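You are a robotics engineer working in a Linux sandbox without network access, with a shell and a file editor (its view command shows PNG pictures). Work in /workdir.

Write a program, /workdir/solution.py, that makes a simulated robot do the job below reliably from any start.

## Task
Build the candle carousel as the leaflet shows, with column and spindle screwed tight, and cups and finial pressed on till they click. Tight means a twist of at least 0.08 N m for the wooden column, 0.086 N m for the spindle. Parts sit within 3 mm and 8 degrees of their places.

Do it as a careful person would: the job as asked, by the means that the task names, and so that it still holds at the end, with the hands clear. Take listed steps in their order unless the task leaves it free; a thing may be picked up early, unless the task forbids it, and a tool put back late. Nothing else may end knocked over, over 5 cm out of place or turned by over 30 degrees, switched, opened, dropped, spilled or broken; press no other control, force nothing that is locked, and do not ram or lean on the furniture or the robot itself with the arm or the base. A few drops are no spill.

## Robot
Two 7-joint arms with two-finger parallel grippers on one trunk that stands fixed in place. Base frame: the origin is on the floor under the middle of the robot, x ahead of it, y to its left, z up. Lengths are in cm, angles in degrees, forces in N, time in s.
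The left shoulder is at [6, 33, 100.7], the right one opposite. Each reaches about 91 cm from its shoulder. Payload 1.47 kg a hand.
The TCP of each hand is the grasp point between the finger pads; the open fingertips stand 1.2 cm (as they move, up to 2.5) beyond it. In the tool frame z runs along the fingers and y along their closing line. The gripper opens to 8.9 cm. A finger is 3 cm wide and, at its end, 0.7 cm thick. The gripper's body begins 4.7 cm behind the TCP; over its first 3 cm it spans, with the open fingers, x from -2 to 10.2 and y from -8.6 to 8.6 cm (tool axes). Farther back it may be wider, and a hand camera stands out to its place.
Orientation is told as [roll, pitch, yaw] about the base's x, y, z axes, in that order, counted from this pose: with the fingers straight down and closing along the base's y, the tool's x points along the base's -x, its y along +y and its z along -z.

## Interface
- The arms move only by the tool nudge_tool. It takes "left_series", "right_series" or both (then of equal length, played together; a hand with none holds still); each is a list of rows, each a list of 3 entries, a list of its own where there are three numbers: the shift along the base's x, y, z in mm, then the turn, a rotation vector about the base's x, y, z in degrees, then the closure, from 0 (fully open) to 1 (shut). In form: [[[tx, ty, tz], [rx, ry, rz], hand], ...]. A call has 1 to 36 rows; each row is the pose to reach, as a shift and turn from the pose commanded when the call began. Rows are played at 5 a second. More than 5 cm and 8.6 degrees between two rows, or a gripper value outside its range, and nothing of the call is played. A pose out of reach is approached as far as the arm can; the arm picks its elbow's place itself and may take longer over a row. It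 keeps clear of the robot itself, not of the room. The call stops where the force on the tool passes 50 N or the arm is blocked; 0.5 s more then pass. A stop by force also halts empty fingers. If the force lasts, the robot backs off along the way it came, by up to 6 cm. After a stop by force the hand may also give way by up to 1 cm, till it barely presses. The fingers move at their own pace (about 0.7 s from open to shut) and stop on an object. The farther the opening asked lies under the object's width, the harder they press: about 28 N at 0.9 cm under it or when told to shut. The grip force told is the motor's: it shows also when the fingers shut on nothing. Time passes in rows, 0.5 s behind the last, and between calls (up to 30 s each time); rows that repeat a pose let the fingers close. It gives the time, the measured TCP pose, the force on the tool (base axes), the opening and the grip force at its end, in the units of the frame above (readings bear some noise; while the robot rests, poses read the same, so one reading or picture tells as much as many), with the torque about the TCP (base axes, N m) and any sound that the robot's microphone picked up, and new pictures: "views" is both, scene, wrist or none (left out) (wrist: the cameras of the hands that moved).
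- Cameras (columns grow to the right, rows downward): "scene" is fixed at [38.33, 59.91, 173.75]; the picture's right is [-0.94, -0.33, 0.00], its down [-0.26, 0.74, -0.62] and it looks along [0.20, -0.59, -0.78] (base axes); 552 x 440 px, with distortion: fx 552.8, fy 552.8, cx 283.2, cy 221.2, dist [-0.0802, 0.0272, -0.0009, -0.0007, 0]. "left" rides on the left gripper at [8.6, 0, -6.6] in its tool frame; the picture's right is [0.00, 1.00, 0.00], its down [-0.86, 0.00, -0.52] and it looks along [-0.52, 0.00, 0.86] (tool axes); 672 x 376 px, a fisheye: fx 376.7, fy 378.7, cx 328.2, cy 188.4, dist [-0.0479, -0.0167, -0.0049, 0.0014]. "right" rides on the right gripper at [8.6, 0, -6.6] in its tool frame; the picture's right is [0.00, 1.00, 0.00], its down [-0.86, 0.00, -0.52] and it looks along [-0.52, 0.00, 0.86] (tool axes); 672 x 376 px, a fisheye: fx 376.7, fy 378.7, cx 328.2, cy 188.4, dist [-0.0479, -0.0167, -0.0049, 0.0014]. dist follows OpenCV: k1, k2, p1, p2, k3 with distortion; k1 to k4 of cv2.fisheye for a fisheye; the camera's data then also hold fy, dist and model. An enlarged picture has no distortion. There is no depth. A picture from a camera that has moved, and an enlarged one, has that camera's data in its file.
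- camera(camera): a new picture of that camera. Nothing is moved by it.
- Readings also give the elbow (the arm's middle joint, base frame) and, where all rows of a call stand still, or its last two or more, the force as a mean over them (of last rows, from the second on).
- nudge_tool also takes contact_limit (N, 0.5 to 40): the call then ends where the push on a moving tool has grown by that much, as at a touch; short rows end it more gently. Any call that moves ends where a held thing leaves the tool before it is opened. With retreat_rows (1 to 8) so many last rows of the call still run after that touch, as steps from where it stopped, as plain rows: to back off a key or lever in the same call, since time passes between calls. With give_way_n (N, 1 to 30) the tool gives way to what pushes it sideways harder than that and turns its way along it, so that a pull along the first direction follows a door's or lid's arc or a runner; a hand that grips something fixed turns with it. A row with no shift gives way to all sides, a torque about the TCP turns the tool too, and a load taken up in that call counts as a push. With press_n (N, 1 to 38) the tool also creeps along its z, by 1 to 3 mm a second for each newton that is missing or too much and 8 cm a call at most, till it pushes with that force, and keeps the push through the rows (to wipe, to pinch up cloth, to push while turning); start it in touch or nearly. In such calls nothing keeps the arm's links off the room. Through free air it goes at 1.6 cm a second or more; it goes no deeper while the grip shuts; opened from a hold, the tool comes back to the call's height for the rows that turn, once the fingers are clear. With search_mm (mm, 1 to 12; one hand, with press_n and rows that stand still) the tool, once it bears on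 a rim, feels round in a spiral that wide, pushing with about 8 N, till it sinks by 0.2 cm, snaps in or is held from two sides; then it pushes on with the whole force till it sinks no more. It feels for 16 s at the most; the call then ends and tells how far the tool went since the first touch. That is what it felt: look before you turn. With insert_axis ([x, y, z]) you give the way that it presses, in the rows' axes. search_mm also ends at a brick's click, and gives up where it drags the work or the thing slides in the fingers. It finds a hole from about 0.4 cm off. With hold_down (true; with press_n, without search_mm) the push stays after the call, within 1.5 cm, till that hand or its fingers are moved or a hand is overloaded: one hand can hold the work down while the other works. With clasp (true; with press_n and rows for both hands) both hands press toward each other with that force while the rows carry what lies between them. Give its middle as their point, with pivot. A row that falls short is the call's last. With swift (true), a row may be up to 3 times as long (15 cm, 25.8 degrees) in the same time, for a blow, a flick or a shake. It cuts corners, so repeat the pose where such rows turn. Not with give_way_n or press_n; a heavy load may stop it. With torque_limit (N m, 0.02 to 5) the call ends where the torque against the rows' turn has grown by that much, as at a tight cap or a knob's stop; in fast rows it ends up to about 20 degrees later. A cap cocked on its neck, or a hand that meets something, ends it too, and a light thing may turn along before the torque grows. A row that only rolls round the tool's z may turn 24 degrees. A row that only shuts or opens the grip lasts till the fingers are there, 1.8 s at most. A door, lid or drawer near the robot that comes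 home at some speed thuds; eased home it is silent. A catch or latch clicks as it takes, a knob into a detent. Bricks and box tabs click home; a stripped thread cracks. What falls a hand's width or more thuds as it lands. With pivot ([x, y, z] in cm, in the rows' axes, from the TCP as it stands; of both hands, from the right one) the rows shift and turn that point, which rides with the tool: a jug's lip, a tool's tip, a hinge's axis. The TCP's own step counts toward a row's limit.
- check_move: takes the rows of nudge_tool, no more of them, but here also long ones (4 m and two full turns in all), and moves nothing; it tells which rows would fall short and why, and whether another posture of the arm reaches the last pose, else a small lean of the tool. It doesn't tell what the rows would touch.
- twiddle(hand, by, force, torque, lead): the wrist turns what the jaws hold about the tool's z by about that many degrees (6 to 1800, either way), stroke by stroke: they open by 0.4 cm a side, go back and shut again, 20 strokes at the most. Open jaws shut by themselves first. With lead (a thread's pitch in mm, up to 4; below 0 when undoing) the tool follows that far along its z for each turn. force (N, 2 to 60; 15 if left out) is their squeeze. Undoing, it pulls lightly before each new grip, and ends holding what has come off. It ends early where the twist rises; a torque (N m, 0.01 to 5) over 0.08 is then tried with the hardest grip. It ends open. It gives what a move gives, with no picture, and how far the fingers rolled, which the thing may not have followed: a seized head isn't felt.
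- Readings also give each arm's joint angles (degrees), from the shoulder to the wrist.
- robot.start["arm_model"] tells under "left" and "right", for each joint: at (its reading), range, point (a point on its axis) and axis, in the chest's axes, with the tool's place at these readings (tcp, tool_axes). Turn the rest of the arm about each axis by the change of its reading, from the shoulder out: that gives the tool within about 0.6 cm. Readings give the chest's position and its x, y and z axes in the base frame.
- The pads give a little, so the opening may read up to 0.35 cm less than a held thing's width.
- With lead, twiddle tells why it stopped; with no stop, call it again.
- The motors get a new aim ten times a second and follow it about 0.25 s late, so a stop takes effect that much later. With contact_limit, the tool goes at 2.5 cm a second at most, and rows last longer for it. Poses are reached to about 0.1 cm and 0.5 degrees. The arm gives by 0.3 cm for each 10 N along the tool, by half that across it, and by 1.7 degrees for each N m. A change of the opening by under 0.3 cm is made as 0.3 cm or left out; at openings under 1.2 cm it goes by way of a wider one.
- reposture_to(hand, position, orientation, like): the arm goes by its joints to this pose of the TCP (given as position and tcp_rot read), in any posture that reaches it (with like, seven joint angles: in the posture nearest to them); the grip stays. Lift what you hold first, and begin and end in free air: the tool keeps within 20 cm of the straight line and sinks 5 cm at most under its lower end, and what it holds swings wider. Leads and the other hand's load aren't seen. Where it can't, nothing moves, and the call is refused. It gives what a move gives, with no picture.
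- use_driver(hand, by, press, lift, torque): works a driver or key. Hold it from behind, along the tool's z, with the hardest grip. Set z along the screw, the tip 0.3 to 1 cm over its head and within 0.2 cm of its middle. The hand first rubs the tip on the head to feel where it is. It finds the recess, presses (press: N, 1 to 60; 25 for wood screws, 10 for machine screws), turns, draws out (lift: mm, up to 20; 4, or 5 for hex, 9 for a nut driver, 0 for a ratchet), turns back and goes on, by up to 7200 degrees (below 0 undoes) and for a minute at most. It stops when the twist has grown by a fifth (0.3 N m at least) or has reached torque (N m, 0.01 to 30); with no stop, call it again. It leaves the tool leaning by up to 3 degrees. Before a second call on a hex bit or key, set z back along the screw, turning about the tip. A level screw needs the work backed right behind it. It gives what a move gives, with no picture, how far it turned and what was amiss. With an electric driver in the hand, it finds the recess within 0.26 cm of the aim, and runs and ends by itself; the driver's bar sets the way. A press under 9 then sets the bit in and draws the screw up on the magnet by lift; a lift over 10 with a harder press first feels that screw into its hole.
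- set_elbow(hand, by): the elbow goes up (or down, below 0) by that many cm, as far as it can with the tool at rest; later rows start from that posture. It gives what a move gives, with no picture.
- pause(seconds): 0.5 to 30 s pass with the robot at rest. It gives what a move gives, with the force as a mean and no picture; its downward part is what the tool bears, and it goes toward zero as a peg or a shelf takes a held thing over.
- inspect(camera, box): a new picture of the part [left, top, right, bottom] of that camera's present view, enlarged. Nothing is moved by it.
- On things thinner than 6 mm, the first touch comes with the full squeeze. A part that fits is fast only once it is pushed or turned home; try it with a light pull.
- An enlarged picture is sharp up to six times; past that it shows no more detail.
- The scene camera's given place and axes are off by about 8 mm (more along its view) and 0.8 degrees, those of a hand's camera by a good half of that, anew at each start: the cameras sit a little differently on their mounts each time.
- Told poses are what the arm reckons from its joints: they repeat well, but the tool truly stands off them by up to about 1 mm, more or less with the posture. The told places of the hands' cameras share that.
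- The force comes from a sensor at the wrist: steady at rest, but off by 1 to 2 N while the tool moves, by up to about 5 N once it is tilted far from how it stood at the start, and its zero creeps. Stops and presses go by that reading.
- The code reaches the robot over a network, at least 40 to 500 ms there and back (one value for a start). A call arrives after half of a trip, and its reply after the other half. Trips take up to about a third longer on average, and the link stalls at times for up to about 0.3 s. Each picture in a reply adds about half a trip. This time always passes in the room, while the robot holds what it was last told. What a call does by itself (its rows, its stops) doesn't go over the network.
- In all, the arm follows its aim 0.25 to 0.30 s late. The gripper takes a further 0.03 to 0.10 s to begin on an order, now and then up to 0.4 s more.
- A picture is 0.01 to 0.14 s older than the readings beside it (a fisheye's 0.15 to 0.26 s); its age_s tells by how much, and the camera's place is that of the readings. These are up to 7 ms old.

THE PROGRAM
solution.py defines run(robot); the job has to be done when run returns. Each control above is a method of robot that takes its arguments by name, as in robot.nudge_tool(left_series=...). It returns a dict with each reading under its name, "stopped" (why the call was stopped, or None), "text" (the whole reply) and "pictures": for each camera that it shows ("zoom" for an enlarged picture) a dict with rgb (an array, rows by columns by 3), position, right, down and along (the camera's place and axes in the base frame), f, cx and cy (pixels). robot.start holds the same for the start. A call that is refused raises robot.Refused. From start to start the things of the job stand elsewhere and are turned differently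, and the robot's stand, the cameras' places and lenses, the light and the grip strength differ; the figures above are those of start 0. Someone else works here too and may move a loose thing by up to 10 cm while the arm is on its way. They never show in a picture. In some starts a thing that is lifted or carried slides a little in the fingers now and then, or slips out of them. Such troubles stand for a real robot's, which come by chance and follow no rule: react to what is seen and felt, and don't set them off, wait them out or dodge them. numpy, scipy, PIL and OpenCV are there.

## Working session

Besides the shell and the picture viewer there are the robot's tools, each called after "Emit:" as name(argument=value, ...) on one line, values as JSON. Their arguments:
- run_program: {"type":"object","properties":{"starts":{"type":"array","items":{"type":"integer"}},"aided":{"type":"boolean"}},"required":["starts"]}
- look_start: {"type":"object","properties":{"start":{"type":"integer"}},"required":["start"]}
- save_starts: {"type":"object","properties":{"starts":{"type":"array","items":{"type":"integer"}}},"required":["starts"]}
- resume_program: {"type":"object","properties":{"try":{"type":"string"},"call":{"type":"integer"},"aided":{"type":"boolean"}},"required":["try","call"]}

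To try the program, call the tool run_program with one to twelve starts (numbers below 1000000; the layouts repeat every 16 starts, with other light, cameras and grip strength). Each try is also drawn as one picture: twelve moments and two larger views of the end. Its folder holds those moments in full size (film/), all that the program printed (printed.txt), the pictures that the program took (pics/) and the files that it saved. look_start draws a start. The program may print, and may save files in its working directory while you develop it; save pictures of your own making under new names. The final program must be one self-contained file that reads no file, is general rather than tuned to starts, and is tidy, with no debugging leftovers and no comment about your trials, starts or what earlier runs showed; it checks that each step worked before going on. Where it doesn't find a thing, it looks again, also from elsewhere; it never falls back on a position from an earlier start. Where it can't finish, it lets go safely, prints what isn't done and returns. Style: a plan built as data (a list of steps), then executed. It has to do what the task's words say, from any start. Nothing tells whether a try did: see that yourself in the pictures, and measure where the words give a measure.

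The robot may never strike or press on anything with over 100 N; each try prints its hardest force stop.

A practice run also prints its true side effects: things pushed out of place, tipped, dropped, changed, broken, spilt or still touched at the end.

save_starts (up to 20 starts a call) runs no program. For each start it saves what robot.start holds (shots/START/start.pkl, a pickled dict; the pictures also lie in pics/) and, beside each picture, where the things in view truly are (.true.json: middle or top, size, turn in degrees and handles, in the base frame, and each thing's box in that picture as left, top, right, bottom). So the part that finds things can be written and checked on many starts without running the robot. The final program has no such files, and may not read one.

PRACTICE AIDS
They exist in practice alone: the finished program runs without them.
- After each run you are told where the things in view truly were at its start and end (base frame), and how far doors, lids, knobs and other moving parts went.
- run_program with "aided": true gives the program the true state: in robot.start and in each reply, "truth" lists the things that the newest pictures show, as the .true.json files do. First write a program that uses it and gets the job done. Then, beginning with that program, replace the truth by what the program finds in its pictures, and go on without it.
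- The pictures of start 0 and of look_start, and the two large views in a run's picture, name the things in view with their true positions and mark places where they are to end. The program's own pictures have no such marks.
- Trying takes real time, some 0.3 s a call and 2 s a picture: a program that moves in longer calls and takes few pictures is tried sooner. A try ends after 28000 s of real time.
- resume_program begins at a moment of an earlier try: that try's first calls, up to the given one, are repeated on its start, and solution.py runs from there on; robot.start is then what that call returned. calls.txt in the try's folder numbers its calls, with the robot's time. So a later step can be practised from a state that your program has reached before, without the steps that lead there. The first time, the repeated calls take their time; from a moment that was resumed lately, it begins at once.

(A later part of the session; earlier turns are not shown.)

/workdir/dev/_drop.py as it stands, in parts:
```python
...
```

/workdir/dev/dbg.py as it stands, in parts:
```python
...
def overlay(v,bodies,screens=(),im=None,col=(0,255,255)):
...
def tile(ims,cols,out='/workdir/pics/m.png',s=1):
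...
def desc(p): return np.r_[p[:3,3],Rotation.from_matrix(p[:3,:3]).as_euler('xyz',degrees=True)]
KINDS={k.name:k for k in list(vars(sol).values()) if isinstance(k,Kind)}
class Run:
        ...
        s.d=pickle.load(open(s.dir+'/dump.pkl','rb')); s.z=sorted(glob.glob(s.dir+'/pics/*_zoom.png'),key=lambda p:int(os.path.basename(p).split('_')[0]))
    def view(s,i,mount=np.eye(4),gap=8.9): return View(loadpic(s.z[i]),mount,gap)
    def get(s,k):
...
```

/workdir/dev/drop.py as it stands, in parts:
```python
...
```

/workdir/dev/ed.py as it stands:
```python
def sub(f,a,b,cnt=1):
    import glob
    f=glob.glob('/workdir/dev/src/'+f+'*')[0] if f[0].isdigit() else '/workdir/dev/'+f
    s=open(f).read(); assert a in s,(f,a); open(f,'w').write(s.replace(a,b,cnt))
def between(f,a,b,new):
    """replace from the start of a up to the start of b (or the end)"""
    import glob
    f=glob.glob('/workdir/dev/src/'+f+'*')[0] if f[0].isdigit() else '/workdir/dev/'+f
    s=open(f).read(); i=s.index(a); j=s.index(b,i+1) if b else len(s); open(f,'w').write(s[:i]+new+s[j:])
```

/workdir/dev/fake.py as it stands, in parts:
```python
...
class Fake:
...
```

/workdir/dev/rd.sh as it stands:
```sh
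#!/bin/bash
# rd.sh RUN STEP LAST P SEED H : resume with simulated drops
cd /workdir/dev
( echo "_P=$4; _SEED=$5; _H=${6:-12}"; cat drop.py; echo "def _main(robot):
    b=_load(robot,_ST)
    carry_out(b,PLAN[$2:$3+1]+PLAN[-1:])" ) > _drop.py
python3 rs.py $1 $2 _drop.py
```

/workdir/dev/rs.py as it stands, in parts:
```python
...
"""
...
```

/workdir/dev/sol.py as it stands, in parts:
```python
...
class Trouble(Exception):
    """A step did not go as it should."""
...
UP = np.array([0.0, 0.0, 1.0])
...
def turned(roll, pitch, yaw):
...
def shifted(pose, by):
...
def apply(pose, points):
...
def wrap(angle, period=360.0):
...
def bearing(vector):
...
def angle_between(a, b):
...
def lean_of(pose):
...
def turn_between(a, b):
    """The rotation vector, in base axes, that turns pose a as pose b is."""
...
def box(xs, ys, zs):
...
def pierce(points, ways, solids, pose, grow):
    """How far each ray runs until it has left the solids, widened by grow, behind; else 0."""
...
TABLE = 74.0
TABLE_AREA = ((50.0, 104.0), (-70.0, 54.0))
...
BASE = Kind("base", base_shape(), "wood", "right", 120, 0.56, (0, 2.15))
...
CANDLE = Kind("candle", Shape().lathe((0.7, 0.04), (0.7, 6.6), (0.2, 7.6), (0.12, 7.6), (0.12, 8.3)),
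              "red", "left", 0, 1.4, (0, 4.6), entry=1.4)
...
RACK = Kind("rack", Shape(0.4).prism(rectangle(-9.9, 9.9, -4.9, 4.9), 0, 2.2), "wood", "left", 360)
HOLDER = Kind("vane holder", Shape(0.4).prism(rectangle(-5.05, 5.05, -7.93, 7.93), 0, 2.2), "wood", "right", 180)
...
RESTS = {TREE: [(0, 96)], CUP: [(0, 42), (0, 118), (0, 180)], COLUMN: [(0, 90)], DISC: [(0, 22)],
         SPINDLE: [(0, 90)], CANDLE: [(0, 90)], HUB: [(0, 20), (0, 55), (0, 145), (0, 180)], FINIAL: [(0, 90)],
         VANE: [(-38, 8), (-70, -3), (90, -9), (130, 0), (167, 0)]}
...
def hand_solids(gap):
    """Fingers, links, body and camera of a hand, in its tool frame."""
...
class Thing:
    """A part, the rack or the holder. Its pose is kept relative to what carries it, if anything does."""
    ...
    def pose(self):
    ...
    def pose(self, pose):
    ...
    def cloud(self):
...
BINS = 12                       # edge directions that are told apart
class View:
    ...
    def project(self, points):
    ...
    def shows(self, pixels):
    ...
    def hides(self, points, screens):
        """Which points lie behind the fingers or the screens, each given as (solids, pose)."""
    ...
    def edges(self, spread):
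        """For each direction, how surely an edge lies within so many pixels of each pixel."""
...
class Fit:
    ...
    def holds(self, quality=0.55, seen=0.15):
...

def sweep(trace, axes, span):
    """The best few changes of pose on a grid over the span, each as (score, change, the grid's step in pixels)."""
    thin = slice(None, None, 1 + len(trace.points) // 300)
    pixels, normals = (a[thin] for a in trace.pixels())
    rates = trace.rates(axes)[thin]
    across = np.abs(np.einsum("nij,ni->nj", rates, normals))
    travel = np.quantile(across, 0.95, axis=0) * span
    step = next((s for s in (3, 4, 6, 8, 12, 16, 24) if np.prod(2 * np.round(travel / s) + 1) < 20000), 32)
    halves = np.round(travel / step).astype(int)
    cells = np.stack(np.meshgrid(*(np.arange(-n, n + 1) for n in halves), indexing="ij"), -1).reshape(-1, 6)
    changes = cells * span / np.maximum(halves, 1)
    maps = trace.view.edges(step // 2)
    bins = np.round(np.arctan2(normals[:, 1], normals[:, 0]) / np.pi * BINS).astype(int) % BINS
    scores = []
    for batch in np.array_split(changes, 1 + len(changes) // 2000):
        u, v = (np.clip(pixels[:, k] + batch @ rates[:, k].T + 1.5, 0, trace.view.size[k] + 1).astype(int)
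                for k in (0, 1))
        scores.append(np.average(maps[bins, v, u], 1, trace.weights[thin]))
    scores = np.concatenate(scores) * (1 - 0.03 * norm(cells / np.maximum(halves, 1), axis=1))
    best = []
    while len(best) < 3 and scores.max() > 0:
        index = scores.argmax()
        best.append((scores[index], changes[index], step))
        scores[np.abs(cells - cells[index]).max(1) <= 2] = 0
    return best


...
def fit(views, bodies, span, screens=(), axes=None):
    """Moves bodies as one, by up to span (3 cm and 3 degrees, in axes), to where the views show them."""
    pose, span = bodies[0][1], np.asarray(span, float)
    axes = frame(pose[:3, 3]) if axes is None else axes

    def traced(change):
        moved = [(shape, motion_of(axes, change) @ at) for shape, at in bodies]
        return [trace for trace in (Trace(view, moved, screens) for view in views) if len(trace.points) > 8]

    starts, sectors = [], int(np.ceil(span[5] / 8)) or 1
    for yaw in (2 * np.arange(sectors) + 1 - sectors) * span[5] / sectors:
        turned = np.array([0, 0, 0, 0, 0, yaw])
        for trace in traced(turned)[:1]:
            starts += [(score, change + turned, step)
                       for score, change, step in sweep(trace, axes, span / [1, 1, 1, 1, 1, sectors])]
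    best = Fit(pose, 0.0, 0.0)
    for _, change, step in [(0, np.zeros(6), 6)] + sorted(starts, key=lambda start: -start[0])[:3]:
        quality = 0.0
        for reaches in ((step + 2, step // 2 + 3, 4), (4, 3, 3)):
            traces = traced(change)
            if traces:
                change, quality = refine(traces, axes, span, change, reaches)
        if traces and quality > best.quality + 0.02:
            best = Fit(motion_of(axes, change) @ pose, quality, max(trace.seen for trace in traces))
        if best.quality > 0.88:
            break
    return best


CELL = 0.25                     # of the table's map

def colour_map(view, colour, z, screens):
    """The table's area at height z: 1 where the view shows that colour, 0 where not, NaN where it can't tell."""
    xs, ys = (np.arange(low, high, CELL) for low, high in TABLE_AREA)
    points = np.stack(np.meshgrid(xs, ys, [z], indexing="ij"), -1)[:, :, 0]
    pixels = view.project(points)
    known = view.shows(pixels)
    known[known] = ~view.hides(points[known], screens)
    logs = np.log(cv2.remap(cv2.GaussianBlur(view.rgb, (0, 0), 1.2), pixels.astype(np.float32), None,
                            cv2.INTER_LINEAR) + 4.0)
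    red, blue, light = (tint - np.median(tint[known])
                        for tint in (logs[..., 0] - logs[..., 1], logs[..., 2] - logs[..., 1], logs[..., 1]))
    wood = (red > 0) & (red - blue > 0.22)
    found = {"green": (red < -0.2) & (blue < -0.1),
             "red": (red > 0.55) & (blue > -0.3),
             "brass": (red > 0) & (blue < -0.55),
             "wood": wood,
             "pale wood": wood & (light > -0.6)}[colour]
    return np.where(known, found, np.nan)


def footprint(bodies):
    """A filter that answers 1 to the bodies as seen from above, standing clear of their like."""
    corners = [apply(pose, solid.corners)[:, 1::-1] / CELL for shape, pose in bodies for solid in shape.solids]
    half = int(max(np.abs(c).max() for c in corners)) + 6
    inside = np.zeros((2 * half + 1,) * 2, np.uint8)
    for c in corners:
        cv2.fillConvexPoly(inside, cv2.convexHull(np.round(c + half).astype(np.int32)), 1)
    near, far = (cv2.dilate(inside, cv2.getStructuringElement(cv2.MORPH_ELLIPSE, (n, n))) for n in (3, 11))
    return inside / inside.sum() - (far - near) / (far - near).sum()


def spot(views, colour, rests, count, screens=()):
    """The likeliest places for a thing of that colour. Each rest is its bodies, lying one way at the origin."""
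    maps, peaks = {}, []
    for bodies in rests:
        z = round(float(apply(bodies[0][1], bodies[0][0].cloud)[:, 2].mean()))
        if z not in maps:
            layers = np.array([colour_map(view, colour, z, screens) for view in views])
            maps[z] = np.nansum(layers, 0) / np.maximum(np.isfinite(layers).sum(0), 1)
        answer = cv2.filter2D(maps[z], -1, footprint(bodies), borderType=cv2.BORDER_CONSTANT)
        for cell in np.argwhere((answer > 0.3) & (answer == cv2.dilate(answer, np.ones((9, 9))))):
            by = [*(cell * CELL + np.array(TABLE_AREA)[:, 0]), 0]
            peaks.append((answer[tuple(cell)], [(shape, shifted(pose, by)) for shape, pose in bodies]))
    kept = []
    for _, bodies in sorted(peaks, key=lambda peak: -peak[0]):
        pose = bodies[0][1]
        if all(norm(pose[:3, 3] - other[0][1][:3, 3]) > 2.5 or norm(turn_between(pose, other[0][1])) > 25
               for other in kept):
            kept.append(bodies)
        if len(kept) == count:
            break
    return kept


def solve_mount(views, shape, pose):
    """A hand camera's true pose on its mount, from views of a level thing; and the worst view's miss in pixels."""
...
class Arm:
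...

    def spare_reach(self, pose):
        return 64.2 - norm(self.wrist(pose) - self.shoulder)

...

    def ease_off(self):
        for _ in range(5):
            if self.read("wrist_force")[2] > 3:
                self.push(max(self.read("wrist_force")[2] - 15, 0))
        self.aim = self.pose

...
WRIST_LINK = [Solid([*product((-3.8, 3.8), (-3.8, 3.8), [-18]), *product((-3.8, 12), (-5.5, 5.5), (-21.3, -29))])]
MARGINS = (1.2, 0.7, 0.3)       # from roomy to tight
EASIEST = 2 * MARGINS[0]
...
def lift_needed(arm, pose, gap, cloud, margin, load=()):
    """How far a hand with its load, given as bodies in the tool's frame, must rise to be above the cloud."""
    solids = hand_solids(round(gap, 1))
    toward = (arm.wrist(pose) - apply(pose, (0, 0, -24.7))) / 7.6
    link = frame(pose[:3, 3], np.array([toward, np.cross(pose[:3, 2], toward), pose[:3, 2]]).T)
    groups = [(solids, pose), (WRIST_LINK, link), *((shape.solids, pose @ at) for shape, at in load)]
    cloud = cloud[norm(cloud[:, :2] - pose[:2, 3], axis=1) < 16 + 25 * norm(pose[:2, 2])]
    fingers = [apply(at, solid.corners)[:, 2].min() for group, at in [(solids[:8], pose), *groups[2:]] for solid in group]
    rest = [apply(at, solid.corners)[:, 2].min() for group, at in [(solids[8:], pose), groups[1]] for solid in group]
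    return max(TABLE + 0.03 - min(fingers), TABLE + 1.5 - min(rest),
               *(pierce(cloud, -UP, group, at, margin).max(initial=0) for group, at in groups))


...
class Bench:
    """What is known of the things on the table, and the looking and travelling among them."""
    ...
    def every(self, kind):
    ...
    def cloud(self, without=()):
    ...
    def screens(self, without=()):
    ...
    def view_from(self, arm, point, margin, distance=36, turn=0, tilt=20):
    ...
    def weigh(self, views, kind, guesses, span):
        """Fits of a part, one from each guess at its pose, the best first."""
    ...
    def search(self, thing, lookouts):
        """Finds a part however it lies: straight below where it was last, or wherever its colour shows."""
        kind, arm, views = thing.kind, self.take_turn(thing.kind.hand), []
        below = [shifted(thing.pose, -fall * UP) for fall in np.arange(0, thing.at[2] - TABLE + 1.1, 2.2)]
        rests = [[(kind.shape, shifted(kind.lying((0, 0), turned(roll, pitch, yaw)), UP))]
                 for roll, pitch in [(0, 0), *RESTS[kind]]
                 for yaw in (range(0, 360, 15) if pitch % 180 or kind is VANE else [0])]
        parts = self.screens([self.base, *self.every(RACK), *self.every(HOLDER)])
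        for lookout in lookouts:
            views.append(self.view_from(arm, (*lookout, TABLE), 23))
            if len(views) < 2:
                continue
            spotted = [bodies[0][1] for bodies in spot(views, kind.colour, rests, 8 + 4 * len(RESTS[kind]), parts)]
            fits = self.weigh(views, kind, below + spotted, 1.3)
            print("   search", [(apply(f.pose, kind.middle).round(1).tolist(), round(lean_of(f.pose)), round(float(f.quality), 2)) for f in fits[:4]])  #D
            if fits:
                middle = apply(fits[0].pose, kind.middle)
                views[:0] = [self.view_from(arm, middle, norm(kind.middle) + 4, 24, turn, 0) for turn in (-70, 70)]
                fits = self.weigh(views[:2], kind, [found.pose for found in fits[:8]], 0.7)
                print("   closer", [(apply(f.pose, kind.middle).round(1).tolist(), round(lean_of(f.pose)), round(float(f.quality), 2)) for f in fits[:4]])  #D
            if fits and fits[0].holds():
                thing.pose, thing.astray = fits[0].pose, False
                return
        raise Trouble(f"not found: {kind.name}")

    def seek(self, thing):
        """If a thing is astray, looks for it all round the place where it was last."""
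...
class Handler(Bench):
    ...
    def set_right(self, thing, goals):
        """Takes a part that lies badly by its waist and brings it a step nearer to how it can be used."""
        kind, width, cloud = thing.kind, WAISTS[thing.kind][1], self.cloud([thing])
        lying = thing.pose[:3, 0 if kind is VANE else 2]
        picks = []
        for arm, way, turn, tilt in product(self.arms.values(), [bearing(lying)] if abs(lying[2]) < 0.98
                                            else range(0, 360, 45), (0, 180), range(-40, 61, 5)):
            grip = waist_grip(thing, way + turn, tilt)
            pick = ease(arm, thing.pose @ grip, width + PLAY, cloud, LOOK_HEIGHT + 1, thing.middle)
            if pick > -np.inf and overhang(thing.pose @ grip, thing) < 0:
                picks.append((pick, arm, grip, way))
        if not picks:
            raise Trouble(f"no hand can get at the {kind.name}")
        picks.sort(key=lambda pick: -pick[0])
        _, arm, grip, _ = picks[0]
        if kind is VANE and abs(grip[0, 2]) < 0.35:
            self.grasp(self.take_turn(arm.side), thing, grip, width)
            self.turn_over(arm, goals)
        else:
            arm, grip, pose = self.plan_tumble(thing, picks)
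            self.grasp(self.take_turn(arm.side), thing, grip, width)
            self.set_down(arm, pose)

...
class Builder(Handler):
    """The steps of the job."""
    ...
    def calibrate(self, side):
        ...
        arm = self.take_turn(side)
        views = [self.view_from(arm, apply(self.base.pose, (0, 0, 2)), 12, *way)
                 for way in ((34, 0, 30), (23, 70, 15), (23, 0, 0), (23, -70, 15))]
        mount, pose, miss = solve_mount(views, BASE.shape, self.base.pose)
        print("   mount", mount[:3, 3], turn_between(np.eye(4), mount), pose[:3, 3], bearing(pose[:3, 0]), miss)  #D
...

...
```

```bash
cd /workdir/dev && python3 - <<'E'
from ed import *
between('30','def sweep(','    best = []\n','''def sweep(traces, axes, span):
    """The best few changes of pose on a grid over the span, each as (score, change, the grid's step in pixels)."""
    thin = slice(None, None, 1 + sum(len(trace.points) for trace in traces) // 300)
    marks = [[a[thin] for a in (*trace.pixels(), trace.rates(axes), trace.weights)] for trace in traces]
    across = np.vstack([np.einsum("nij,ni->nj", rates, normals) for _, normals, rates, _ in marks])
    travel = np.quantile(np.abs(across), 0.95, axis=0) * span
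    step = next((s for s in (3, 4, 6, 8, 12, 16, 24) if np.prod(2 * np.round(travel / s) + 1) < 20000), 32)
    halves = np.round(travel / step).astype(int)
    cells = np.stack(np.meshgrid(*(np.arange(-n, n + 1) for n in halves), indexing="ij"), -1).reshape(-1, 6)
    changes = cells * span / np.maximum(halves, 1)
    scores = np.zeros(len(changes))
    for trace, (pixels, normals, rates, weights) in zip(traces, marks):
        maps = trace.view.edges(step // 2)
        bins = np.round(np.arctan2(normals[:, 1], normals[:, 0]) / np.pi * BINS).astype(int) % BINS
        for batch in np.array_split(np.arange(len(changes)), 1 + len(changes) // 2000):
            u, v = (np.clip(pixels[:, k] + changes[batch] @ rates[:, k].T + 1.5, 0, trace.view.size[k] + 1).astype(int)
                    for k in (0, 1))
            scores[batch] += maps[bins, v, u] @ weights
    scores *= (1 - 0.03 * norm(cells / np.maximum(halves, 1), axis=1)) / sum(mark[3].sum() for mark in marks)
''')
between('30','        turned = np.array([0, 0, 0, 0, 0, yaw])','    best = Fit(pose','''        sector = np.array([0, 0, 0, 0, 0, yaw])
        traces = traced(sector)
        for score, change, step in sweep(traces, axes, span / [1, 1, 1, 1, 1, sectors]) if traces else ():
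            starts.append((score, change + sector, step))
''')
between('35','def colour_map','def footprint','''def table_grid(z):
    xs, ys = (np.arange(low, high, CELL) for low, high in TABLE_AREA)
    return np.stack(np.meshgrid(xs, ys, [z], indexing="ij"), -1)[:, :, 0]


def coloured(views, colour, points, masks=()):
    """For each point of a grid, the share of the views that show that colour there, on a thing other than the masks."""
    def tints(view, pixels):
        red, green, blue = np.log(cv2.remap(cv2.GaussianBlur(view.rgb, (0, 0), 1.2), pixels.astype(np.float32), None,
                                            cv2.INTER_LINEAR) + 4.0).transpose(2, 0, 1)
        return np.stack([red - green, blue - green, green])

    votes, voters = np.zeros((2, *points.shape[:2]))
    for view in views:
        pixels, table = view.project(points), view.project(table_grid(TABLE)[::4, ::4])
        plain = np.median(tints(view, table)[:, view.shows(table)], axis=1)
        red, blue, light = tints(view, pixels) - plain[:, None, None]
        wood = (red > 0) & (red - blue > 0.22)
        found = {"green": (red < -0.2) & (blue < -0.1),
                 "red": (red > 0.55) & (blue > -0.3),
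                 "brass": (red > 0) & (blue < -0.55),
                 "wood": wood,
                 "pale wood": wood & (light > -0.6)}[colour]
        known = view.shows(pixels)
        known[known] = ~view.hides(points[known], ())
        found &= known
        found[found] = ~view.hides(2 * points[found] - view.eye, masks)
        votes += found
        voters += known
    return votes / np.maximum(voters, 1)


''')
sub('35','def spot(views, colour, rests, count, screens=()):','def spot(views, colour, rests, count, masks=()):')
between('35','            layers = np.array','        answer = cv2','''            maps[z] = coloured(views, colour, table_grid(z), masks)
''')
between('60','        parts = self.screens([self.base','        raise Trouble(f"not found: {kind','''        masks = self.screens([self.base, *self.every(RACK), *self.every(HOLDER)])
        for lookout in lookouts:
            views.append(self.view_from(arm, (*lookout, TABLE), 23))
            if len(views) < 2:
                continue
            spotted = [bodies[0][1] for bodies in spot(views, kind.colour, rests, 8 + 4 * len(RESTS[kind]), masks)]
            fits = [found for found in self.weigh(views, kind, below + spotted, 1.3)
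                    if coloured(views, kind.colour, apply(found.pose, kind.shape.cloud)[None], masks).mean() > 0.3]
            print("   search", [(*apply(f.pose, kind.middle).round(1).tolist(), round(lean_of(f.pose)), round(float(f.quality), 2)) for f in fits[:2]])  #D
            if fits:
                middle = apply(fits[0].pose, kind.middle)
                close = [self.view_from(arm, middle, norm(kind.middle) + 4, 24, turn, 0) for turn in (-70, 70)]
                fits = self.weigh(close, kind, [found.pose for found in fits[:8]], 0.9)
                print("   closer", [(*apply(f.pose, kind.middle).round(1).tolist(), round(lean_of(f.pose)), round(float(f.quality), 2)) for f in fits[:1]])  #D
            if fits and fits[0].holds():
                thing.pose, thing.astray = fits[0].pose, False
                return
''')
sub('40','''    def spare_reach(''','''    def forearm(self, pose):
        """A frame at the wrist with its x toward the raised elbow."""
        wrist = self.wrist(pose)
        back = self.shoulder - wrist
        bend = np.arccos(np.clip((35.1 ** 2 + back @ back - 29.8 ** 2) / (2 * 35.1 * norm(back)), -1, 1))
        return shifted(turned(0, angle_between(back, UP) - 90 - np.degrees(bend), bearing(back)), wrist)

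    def spare_reach(''')
sub('50','MARGINS = ','FOREARM = [box((-4.5, 12), (-10, 10), (-4.8, 4.8)), box((12, 38), (-10, 10), (-5.5, 10))]\nMARGINS = ')
between('50','    solids = hand_solids(round','def ease','''    hand = hand_solids(round(gap, 1))
    toward = arm.wrist(pose) - apply(pose, (0, 0, -24.7))
    link = pose @ turned(0, 0, bearing(toward @ pose[:3, :3]))
    groups = [(hand[:8], pose, 0.03), *((shape.solids, pose @ at, 0.03) for shape, at in load),
              (hand[8:], pose, 1.5), (WRIST_LINK, link, 1.5), (FOREARM, arm.forearm(pose), 1.5)]
    lift = 0.0
    for solids, at, over_table in groups:
        corners = apply(at, np.vstack([solid.corners for solid in solids]))
        low, high = corners.min(0) - 2 * margin, corners.max(0) + 2 * margin
        near = cloud[(cloud > low).all(1) & (cloud[:, :2] < high[:2]).all(1)]
        lift = max(lift, TABLE + over_table - corners[:, 2].min(), *pierce(near, -UP, solids, at, margin))
    return lift


''')
E
cat > refit.py <<'E'
from dbg import *
# compare old and new results of logged fits
for d in sorted(glob.glob('/workdir/runs/'+sys.argv[1])):
    r=Run(os.path.basename(d)); n=0
    for k,f in enumerate(r.d['fits']):
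        if not eval(sys.argv[2]): continue
        v,b,sp,sc,ax=r.get(k); g=fit(v,b,sp,sc,ax); n+=1
        dd=(g.pose-f['out'][0])[:3,3]; a=norm(turn_between(g.pose,f['out'][0]))
        if norm(dd)>0.08 or abs(g.quality-f['out'][1])>0.06: print(d[-10:],k,f['bodies'][0][0],dd.round(2),round(a,1),'%.2f -> %.2f'%(f['out'][1],g.quality))
    print(d[-10:],n)
E
python3 refit.py '019_start2[0-3]' "len(f['views'])>1"
cat > srch.py <<'E'
# offline search: srch.py run kind firstview  (uses the logged screens)
from fake import *
def offline(run,name,vs,last=None):
    r=Run(run); kind=KINDS[name]
    k=next(k for k,f in enumerate(r.d['fits']) if f['bodies'][0][0]==name and f['views'][0][0] in vs)
    f=r.d['fits'][k]; b=Builder(Fake()); b.things=[]
    for n,p in f['screens']:
        t=Thing(KINDS[n],p); t.astray=False; b.things.append(t)
    b.base=b.every(BASE)[0]; t=Thing(kind,f['bodies'][0][1]); b.things.append(t)
    it=iter(vs); b.take_turn=lambda s:None; V=[]
    def vf(*a):
        V.append(r.view(next(it),*f['views'][0][1:])); return V[-1]
    b.view_from=vf
    t0=time.time()
    try: b.seek(t)
    except (StopIteration,Trouble) as e: print('fail')
    print(desc(t.pose),time.time()-t0)
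    return b,t,V
if __name__=='__main__':
    a=int(sys.argv[3]); b,t,V=offline(sys.argv[1],sys.argv[2],range(a,a+int(sys.argv[4]) if len(sys.argv)>4 else a+4))
    tile([overlay(v,[t.body],b.screens([t])) for v in V],4,s=.6)
E
python3 srch.py '021_*' candle 1; python3 srch.py '021_*' candle 22;  python3 srch.py '021_*' candle 31
```

```text
19_start20 99 base [ 0.04  0.01 -0.16] 0.9 0.63 -> 0.65
19_start20 26
19_start21 26
19_start22 87 base [-0.   -0.    0.01] 0.9 0.75 -> 0.84
19_start22 26
19_start23 4
   search [(68.4, 4.4, 79.3, 18, 0.84), (68.5, 4.0, 78.7, 1, 0.81)]
   closer [(68.7, 4.2, 78.6, 1, 0.93)]
[  68.68     4.137   74.397    0.121   -0.592 -165.956] 1.9532685279846191
   search [(63.7, 10.5, 75.4, 92, 0.83), (66.1, 15.3, 79.1, 21, 0.74)]
   closer [(63.8, 10.4, 75.2, 93, 0.61)]
[ 64.794  14.456  75.447 179.779  87.438  75.783] 2.118391990661621
   search [(63.3, 10.2, 75.0, 98, 0.51), (63.0, 7.7, 79.1, 4, 0.48)]
   closer [(63.2, 10.4, 74.5, 93, 0.59)]
[ 64.076  14.437  74.746 175.441  87.49   73.202] 3.1745362281799316
```

```bash
cd /workdir/dev && cat > t1.py <<'E'
from srch import *
import sol
log=[]
w0=Bench.weigh
def w(s,views,kind,g,span):
    f=w0(s,views,kind,g,span); log.append((list(views),f,s.screens())); return f
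Bench.weigh=w
ims=[]
for a in (22,31):
    log.clear(); b,t,V=offline('021_*','candle',range(a,a+4))
    for views,fits,sc in log:
        for v in views:
            im=overlay(v,[(CANDLE.shape,fits[0].pose)],sc); c=v.project(apply(fits[0].pose,CANDLE.middle)).astype(int); h=110 if v.f<700 else 300
            im=np.pad(im,((300,300),(300,300),(0,0)))[c[1]+300-h:c[1]+300+h,c[0]+300-h:c[0]+300+h]; ims.append(cv2.resize(im,(380,380)))
tile(ims,4)
E
python3 t1.py
```

```text
   search [(63.7, 10.5, 75.4, 92, 0.83), (66.1, 15.3, 79.1, 21, 0.74)]
   closer [(63.8, 10.4, 75.2, 93, 0.61)]
[ 64.794  14.456  75.447 179.779  87.438  75.783] 2.239478349685669
   search [(63.3, 10.2, 75.0, 98, 0.51), (63.0, 7.7, 79.1, 4, 0.48)]
   closer [(63.2, 10.4, 74.5, 93, 0.59)]
[ 64.076  14.437  74.746 175.441  87.49   73.202] 3.2430386543273926
```

View /workdir/pics/m.png

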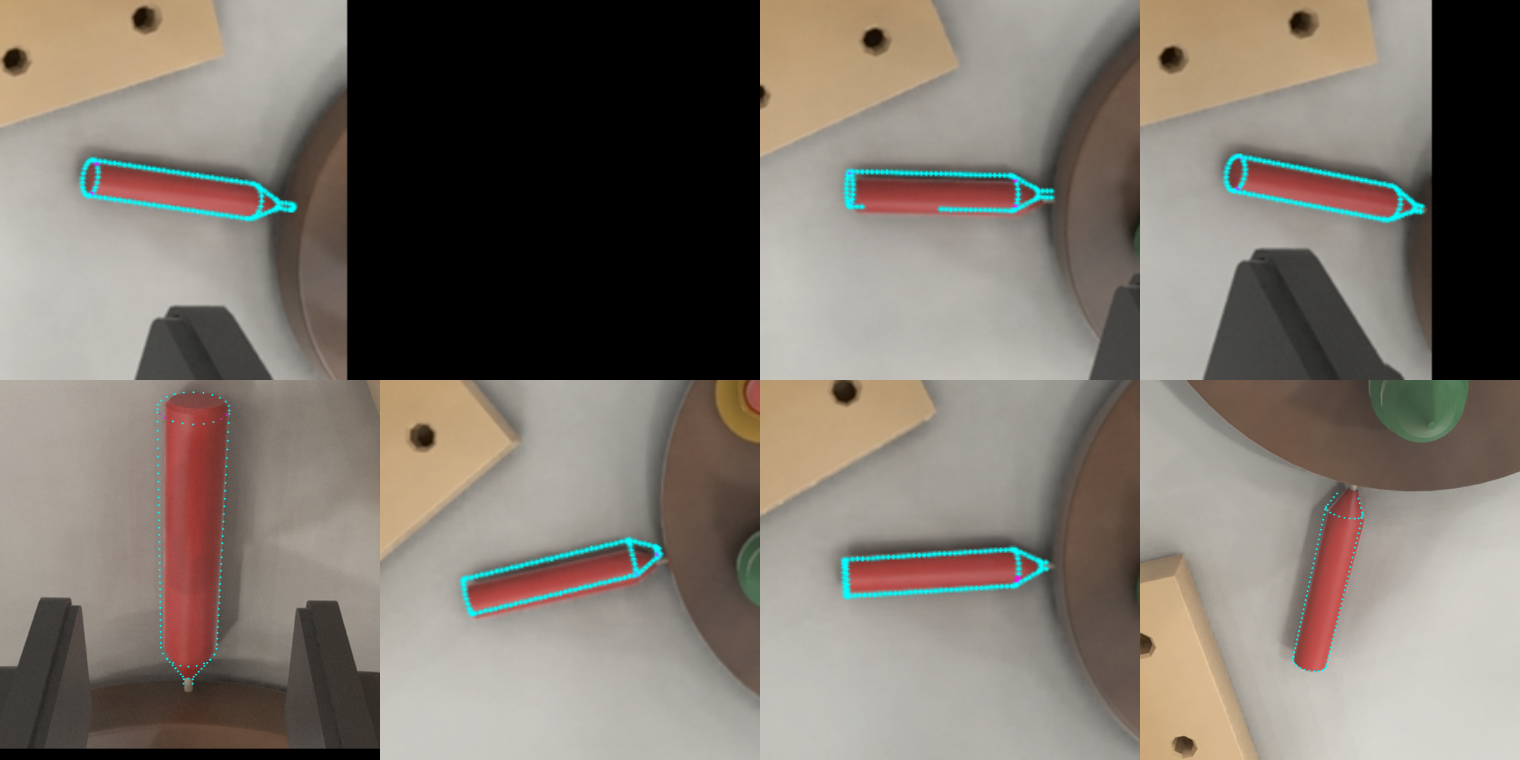

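```bash
cd /workdir/dev && ls ../runs/021_start22/pics | grep png | head -5; ls ../runs/021_start22/pics | grep -c zoom.png; python3 - <<'E'
from ed import *
sub('dbg.py',"    def view(s,i","        s.z=s.z[-sum(isinstance(k,int) for k in s.d['truth']):]\n    def view(s,i")
E
python3 srch.py '021_*' candle 1; python3 srch.py '021_*' candle 11;  python3 srch.py '021_*' candle 31
```

```text
284_zoom.png
286_zoom.png
295_zoom.png
297_zoom.png
299_zoom.png
42
   search [(68.6, 3.9, 78.7, 1, 0.6), (68.6, 3.9, 78.8, 1, 0.59)]
   closer []
fail
[  68.01     3.306   79.058   -0.075    0.271 -165.966] 1.149287462234497
   search [(68.9, 4.1, 78.4, 1, 0.67), (63.4, 10.3, 75.7, 88, 0.5)]
   closer [(68.6, 4.1, 78.1, 0, 0.73)]
[68.61   4.147 73.957  0.206  0.175 -0.002] 2.640920400619507
   search [(63.3, 10.4, 74.5, 89, 0.68), (63.3, 10.4, 74.7, 90, 0.68)]
   closer [(63.2, 10.4, 74.7, 89, 0.78)]
[  64.09    14.479   74.608   -0.333   89.098 -103.176] 1.7332451343536377
```

```bash
cd /workdir/dev && sed -i 's/for a in (22,31)/for a in (11,31)/' t1.py && python3 t1.py
```

```text
   search [(68.9, 4.1, 78.4, 1, 0.67), (63.4, 10.3, 75.7, 88, 0.5)]
   closer [(68.6, 4.1, 78.1, 0, 0.73)]
[68.61   4.147 73.957  0.206  0.175 -0.002] 2.677863121032715
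   search [(63.3, 10.4, 74.5, 89, 0.68), (63.3, 10.4, 74.7, 90, 0.68)]
   closer [(63.2, 10.4, 74.7, 89, 0.78)]
[  64.09    14.479   74.608   -0.333   89.098 -103.176] 1.70759916305542
```

View /workdir/pics/m.png

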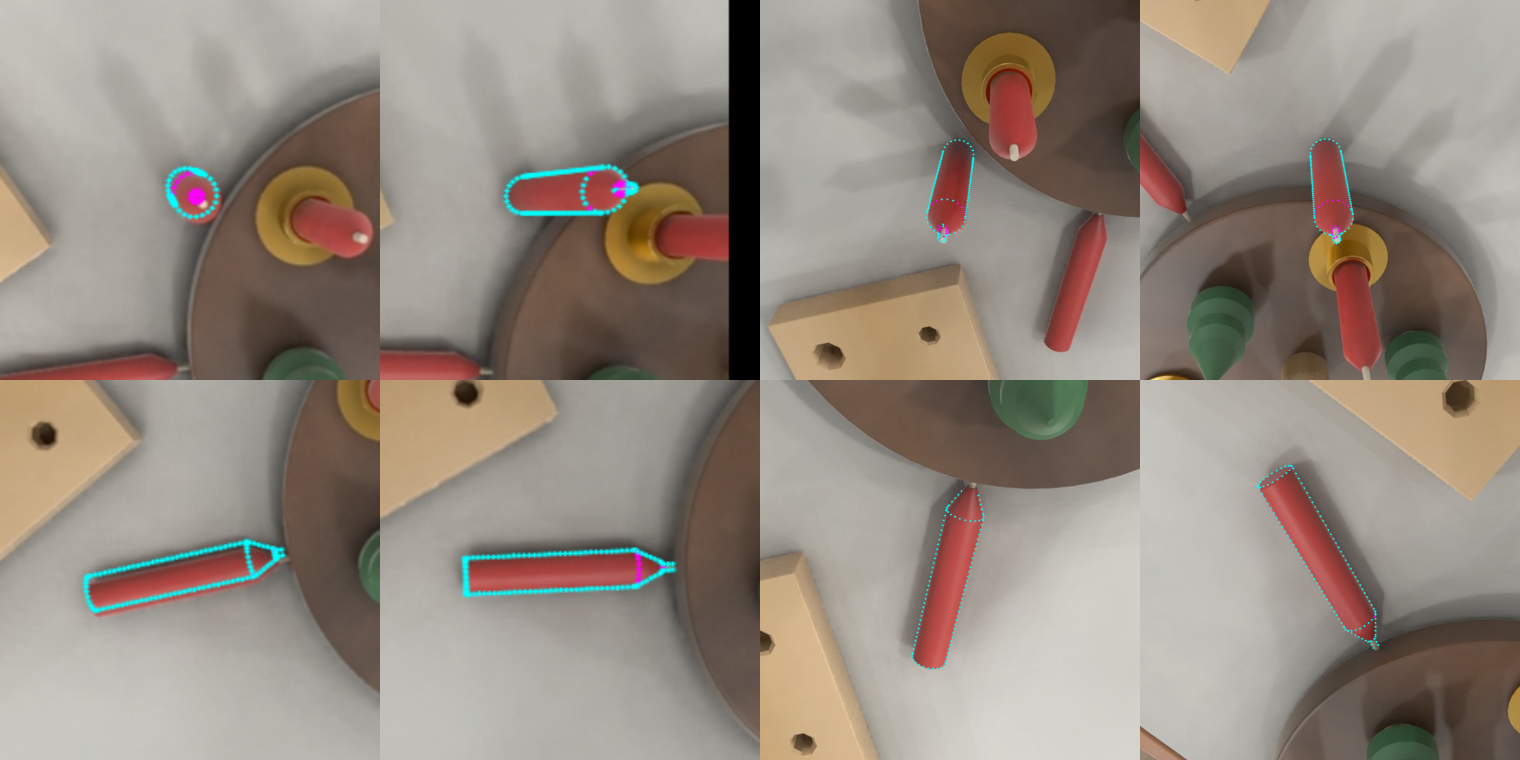

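```bash
cd /workdir/dev && cat > t2.py <<'E'
from dbg import *
for s in (16,18,20,21,22,25,26,27):
    r=Run('019_start%d'%s); F=r.d['fits']
    cal=[f for f in F if tuple(f['span'])==(2.5,2.5,2,0,0,3)]
    L=r.d['truth'][0]; L=L.get('things') if isinstance(L,dict) else L
    ty=[t for t in L if 'base' in t['name']][0]
    for side,c in (('right',cal[:4]),('left',cal[4:8])):
        ids=[f['views'][0][0] for f in c]; pose=c[0]['bodies'][0][1]
        extra=[0,1] if side=='right' else [ids[-1]+1]
        out=[]
        for I in (ids,ids+extra):
            m,p,miss=solve_mount([r.view(i) for i in I],BASE.shape,pose)
            out.append('%s %s yawerr %.1f miss %.2f'%(m[:3,3].round(2),turn_between(np.eye(4),m).round(2),wrap(bearing(p[:3,0])-ty['yaw']-90,120),miss))
        print(s,side[0],' | '.join(out))
E
python3 t2.py
```

```text
16 r [-0.15  0.24  0.22] [-0.26  0.07 -0.23] yawerr 0.3 miss 0.35 | [-0.14  0.26  0.21] [-0.22  0.05 -0.16] yawerr 0.2 miss 0.52
16 l [0.08 0.09 0.41] [ 0.43 -0.19 -0.29] yawerr 0.7 miss 0.34 | [0.07 0.07 0.42] [ 0.41 -0.22  0.02] yawerr 0.4 miss 0.47
18 r [-0.31  0.45 -0.75] [ 0.14 -0.2   0.78] yawerr -0.6 miss 0.36 | [-0.3   0.44 -0.75] [ 0.13 -0.18  0.49] yawerr -0.3 miss 0.51
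18 l [-0.27 -0.42  0.32] [0.27 0.34 0.63] yawerr -0.7 miss 0.33 | [-0.28 -0.39  0.3 ] [0.32 0.38 0.31] yawerr -0.3 miss 0.51
20 r [ 0.49 -0.45 -0.25] [-0.2   0.04  0.14] yawerr 0.3 miss 0.46 | [ 0.49 -0.46 -0.24] [-0.22  0.04  0.21] yawerr 0.2 miss 0.49
20 l [-0.27  0.47  0.86] [-0.6  -0.46  0.4 ] yawerr 0.1 miss 0.35 | [-0.27  0.47  0.86] [-0.59 -0.45  0.29] yawerr 0.2 miss 0.45
21 r [-0.15 -0.08  0.22] [0.36 0.17 0.19] yawerr -0.2 miss 0.39 | [-0.14 -0.1   0.23] [ 0.33  0.2  -0.22] yawerr 0.2 miss 0.42
21 l [ 0.66  0.08 -0.07] [0.38 0.47 0.1 ] yawerr 0.6 miss 0.42 | [ 0.66  0.08 -0.07] [0.38 0.46 0.36] yawerr 0.4 miss 0.48
22 r [ 0.1  -0.19 -0.47] [ 0.26 -0.7  -0.41] yawerr -0.3 miss 0.33 | [ 0.12 -0.19 -0.47] [ 0.26 -0.7  -0.69] yawerr -0.0 miss 0.50
22 l [ 0.21 -0.02  0.32] [-0.23 -0.05 -1.1 ] yawerr 1.0 miss 0.50 | [ 0.2  -0.02  0.34] [-0.24 -0.17  0.06] yawerr -0.1 miss 0.64
25 r [-0.01 -0.05  0.44] [-0.07 -0.22  0.28] yawerr -0.6 miss 0.40 | [-0.01  0.    0.4 ] [ 0.02 -0.19 -0.  ] yawerr -0.4 miss 0.46
25 l [ 0.04  0.15 -0.86] [ 0.06  0.92 -0.55] yawerr 0.5 miss 0.39 | [ 0.05  0.09 -0.8 ] [-0.02  0.83  0.13] yawerr -0.1 miss 0.70
26 r [-0.2  -0.13 -0.  ] [ 0.22 -0.22  0.14] yawerr -0.6 miss 0.46 | [-0.2  -0.13 -0.  ] [ 0.21 -0.18 -0.18] yawerr -0.3 miss 0.46
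26 l [ 0.13 -0.47  0.21] [0.41 0.14 0.61] yawerr -0.8 miss 0.55 | [ 0.14 -0.49  0.23] [ 0.38  0.17 -0.2 ] yawerr -0.0 miss 0.62
27 r [ 0.11 -0.22  0.23] [-0.2  -0.14  0.08] yawerr -0.8 miss 0.34 | [ 0.12 -0.19  0.22] [-0.14 -0.12 -0.29] yawerr -0.5 miss 0.46
27 l [-0.21 -0.21  0.88] [-0.27  0.27 -0.01] yawerr -0.6 miss 0.48 | [-0.2  -0.21  0.89] [-0.29  0.28 -0.21] yawerr -0.4 miss 0.48
```

```bash
cd /workdir/dev && python3 - <<'E'
from ed import *
between('70','        views = [self.view_from(arm, apply(self.base.pose, (0, 0, 2))','        mount, pose, miss','''        views = [self.view_from(arm, self.base.at + (0, aside, 2), 12 + abs(aside), *way) for aside, *way in
                 ((10, 34, 0, 30), (-10, 34, 0, 30), (0, 23, 70, 15), (0, 23, 0, 0), (0, 23, -70, 15))]
''')
sub('65','picks.append((pick, arm, grip, way))','picks.append((pick - 0.05 * norm(thing.at - arm.shoulder), arm, grip, way))')
E
./rd.sh 019_start20 17 22 1 0; ../sm 019_start20 | grep -E '^(17|21) ' | cut -c1-40
```

```text
try 019_start20 call 248
17 candle 1 #248: 3.9 (75,5) lo 1.19 lo 
21 vane 1 #318: 4.21 (0,5) lo 0.03 ck [-
```

Emit:
resume_program(try="019_start20", call=248)

```text
start 20: the program ran to its end; ended at 1171 s after 152 calls; force stops 0; side effects: none; picture: runs/022_start20/film.png
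truly, at the start (base frame, cm): carousel base middle [65.1, -9.6, 75.6], turned -90.0 degrees; slim candle middle [74.9, 11.2, 78.4], turned -86.0 degrees; wooden tree middle [62.3, 6.9, 77.2], turned -117.0 degrees; slim candle middle [74.5, 16.2, 78.4], turned -86.0 degrees; wooden tree middle [54.0, 5.9, 77.2], turned -110.0 degrees; slim candle middle [74.2, 21.1, 78.4], turned -86.0 degrees; wooden tree middle [55.3, 13.9, 77.2], turned -99.0 degrees; scalloped disc middle [78.4, -41.4, 74.4], turned -92.0 degrees; vane hub middle [74.7, -25.5, 75.7], turned -96.0 degrees; vane middle [56.1, -43.3, 76.6], turned -88.0 degrees; vane middle [61.6, -43.1, 76.6], turned -88.0 degrees; vane middle [67.1, -42.8, 76.6], turned -88.0 degrees; vane middle [55.6, -31.7, 76.6], turned 92.0 degrees; vane middle [61.1, -31.5, 76.6], turned 92.0 degrees; vane middle [66.6, -31.3, 76.6], turned 92.0 degrees; candle cup middle [69.5, 10.8, 76.6], turned -86.0 degrees
truly, at the end (base frame, cm): carousel base middle [59.8, -2.6, 75.6], turned -69.0 degrees; slim candle middle [66.4, -0.1, 80.1], turned 1.0 degrees; wooden tree middle [64.2, -6.1, 78.4], turned -53.0 degrees; slim candle middle [54.5, 1.9, 80.1], turned -98.0 degrees; wooden tree middle [54.6, -4.5, 78.4], turned -104.0 degrees; slim candle middle [58.7, -9.5, 80.1], turned -118.0 degrees; wooden tree middle [60.8, 3.0, 78.4], turned -125.0 degrees; scalloped disc middle [59.8, -2.5, 84.5], turned -14.0 degrees; vane hub middle [59.8, -2.6, 97.6], turned -82.0 degrees; vane middle [56.1, -43.3, 76.6], turned -88.0 degrees; vane middle [61.6, -43.1, 76.6], turned -88.0 degrees; vane middle [67.1, -42.8, 76.6], turned -88.0 degrees; vane middle [55.6, -31.7, 76.6], turned 92.0 degrees; vane middle [61.0,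 -31.5, 76.6], turned 93.0 degrees; vane middle [64.1, -28.3, 76.0], turned 91.0 degrees; candle cup middle [66.4, -0.1, 76.4], turned -175.0 degrees
```

```bash
cd /workdir && ./sm '022_*'
```

```text
##### 022_start20
17 candle 1 #248: 3.9 (75,5) DROP candle [68.5 2.7 79.2] candle 1: dropped search [(68.9,3.4,78.2,0,0.88),(69.0,3.4,78.2,0,0.87)] closer [(69.0,3.4,78.2,0,0.88)] 3.88 (240,-5) lo 1.25 lo 1.27 up 1.25 fe -0.02 ck [-0.04 -0.05 0.1] 0.1 0.92
18 candle 2 #284: 4.58 (75,5) DROP candle [73.2 15.3 77.7] candle 2: dropped search [(74.5,16.1,78.6,1,0.79),(74.5,16.2,78.7,0,0.79)] closer [(74.5,16.2,78.7,0,0.86)] 4.57 (75,5) lo 1.23 lo -0.02 ck [-0.05 0.05 -0.01] 1.1 0.94
19 candle 3 #316: 4.25 (75,5) DROP candle [61.4 7. 80.7] candle 3: dropped search [(62.5,8.1,78.2,0,0.82),(62.5,8.1,78.3,0,0.8)] closer [(62.5,8.1,78.2,0,0.86)] 4.47 (330,-5) lo -0.03 ck [-0.02 -0.03 -0.03] 0.3 0.88
20 hub #347: 4.8 (345,0) DROP hub [73.3 -23.9 78.3] hub: dropped search [(74.0,-24.7,75.5,0,0.72),(74.0,-24.7,75.5,0,0.72)] closer [(74.0,-24.7,75.6,0,0.86)] 4.79 (45,0) lo -0.06 ck [0.05 -0.03 -0.06] 0.4 0.91
21 vane 1 #380: 4.13 (0,0) DROP vane [66.4 -33.5 79.1] vane 1: dropped search [(64.1,-28.3,75.9,146,0.91),(64.1,-28.3,75.9,144,0.88)] closer [(64.1,-28.3,76.0,145,0.78)] vane 1: no hand can get at the vane vane 1: no hand can get at the vane vane 1: no hand can get at the vane vane 1: no hand can get at the vane Not done: vane 1,vane 2
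28 hands clear #397:
== end real 362 cpu 39 pics 42
```

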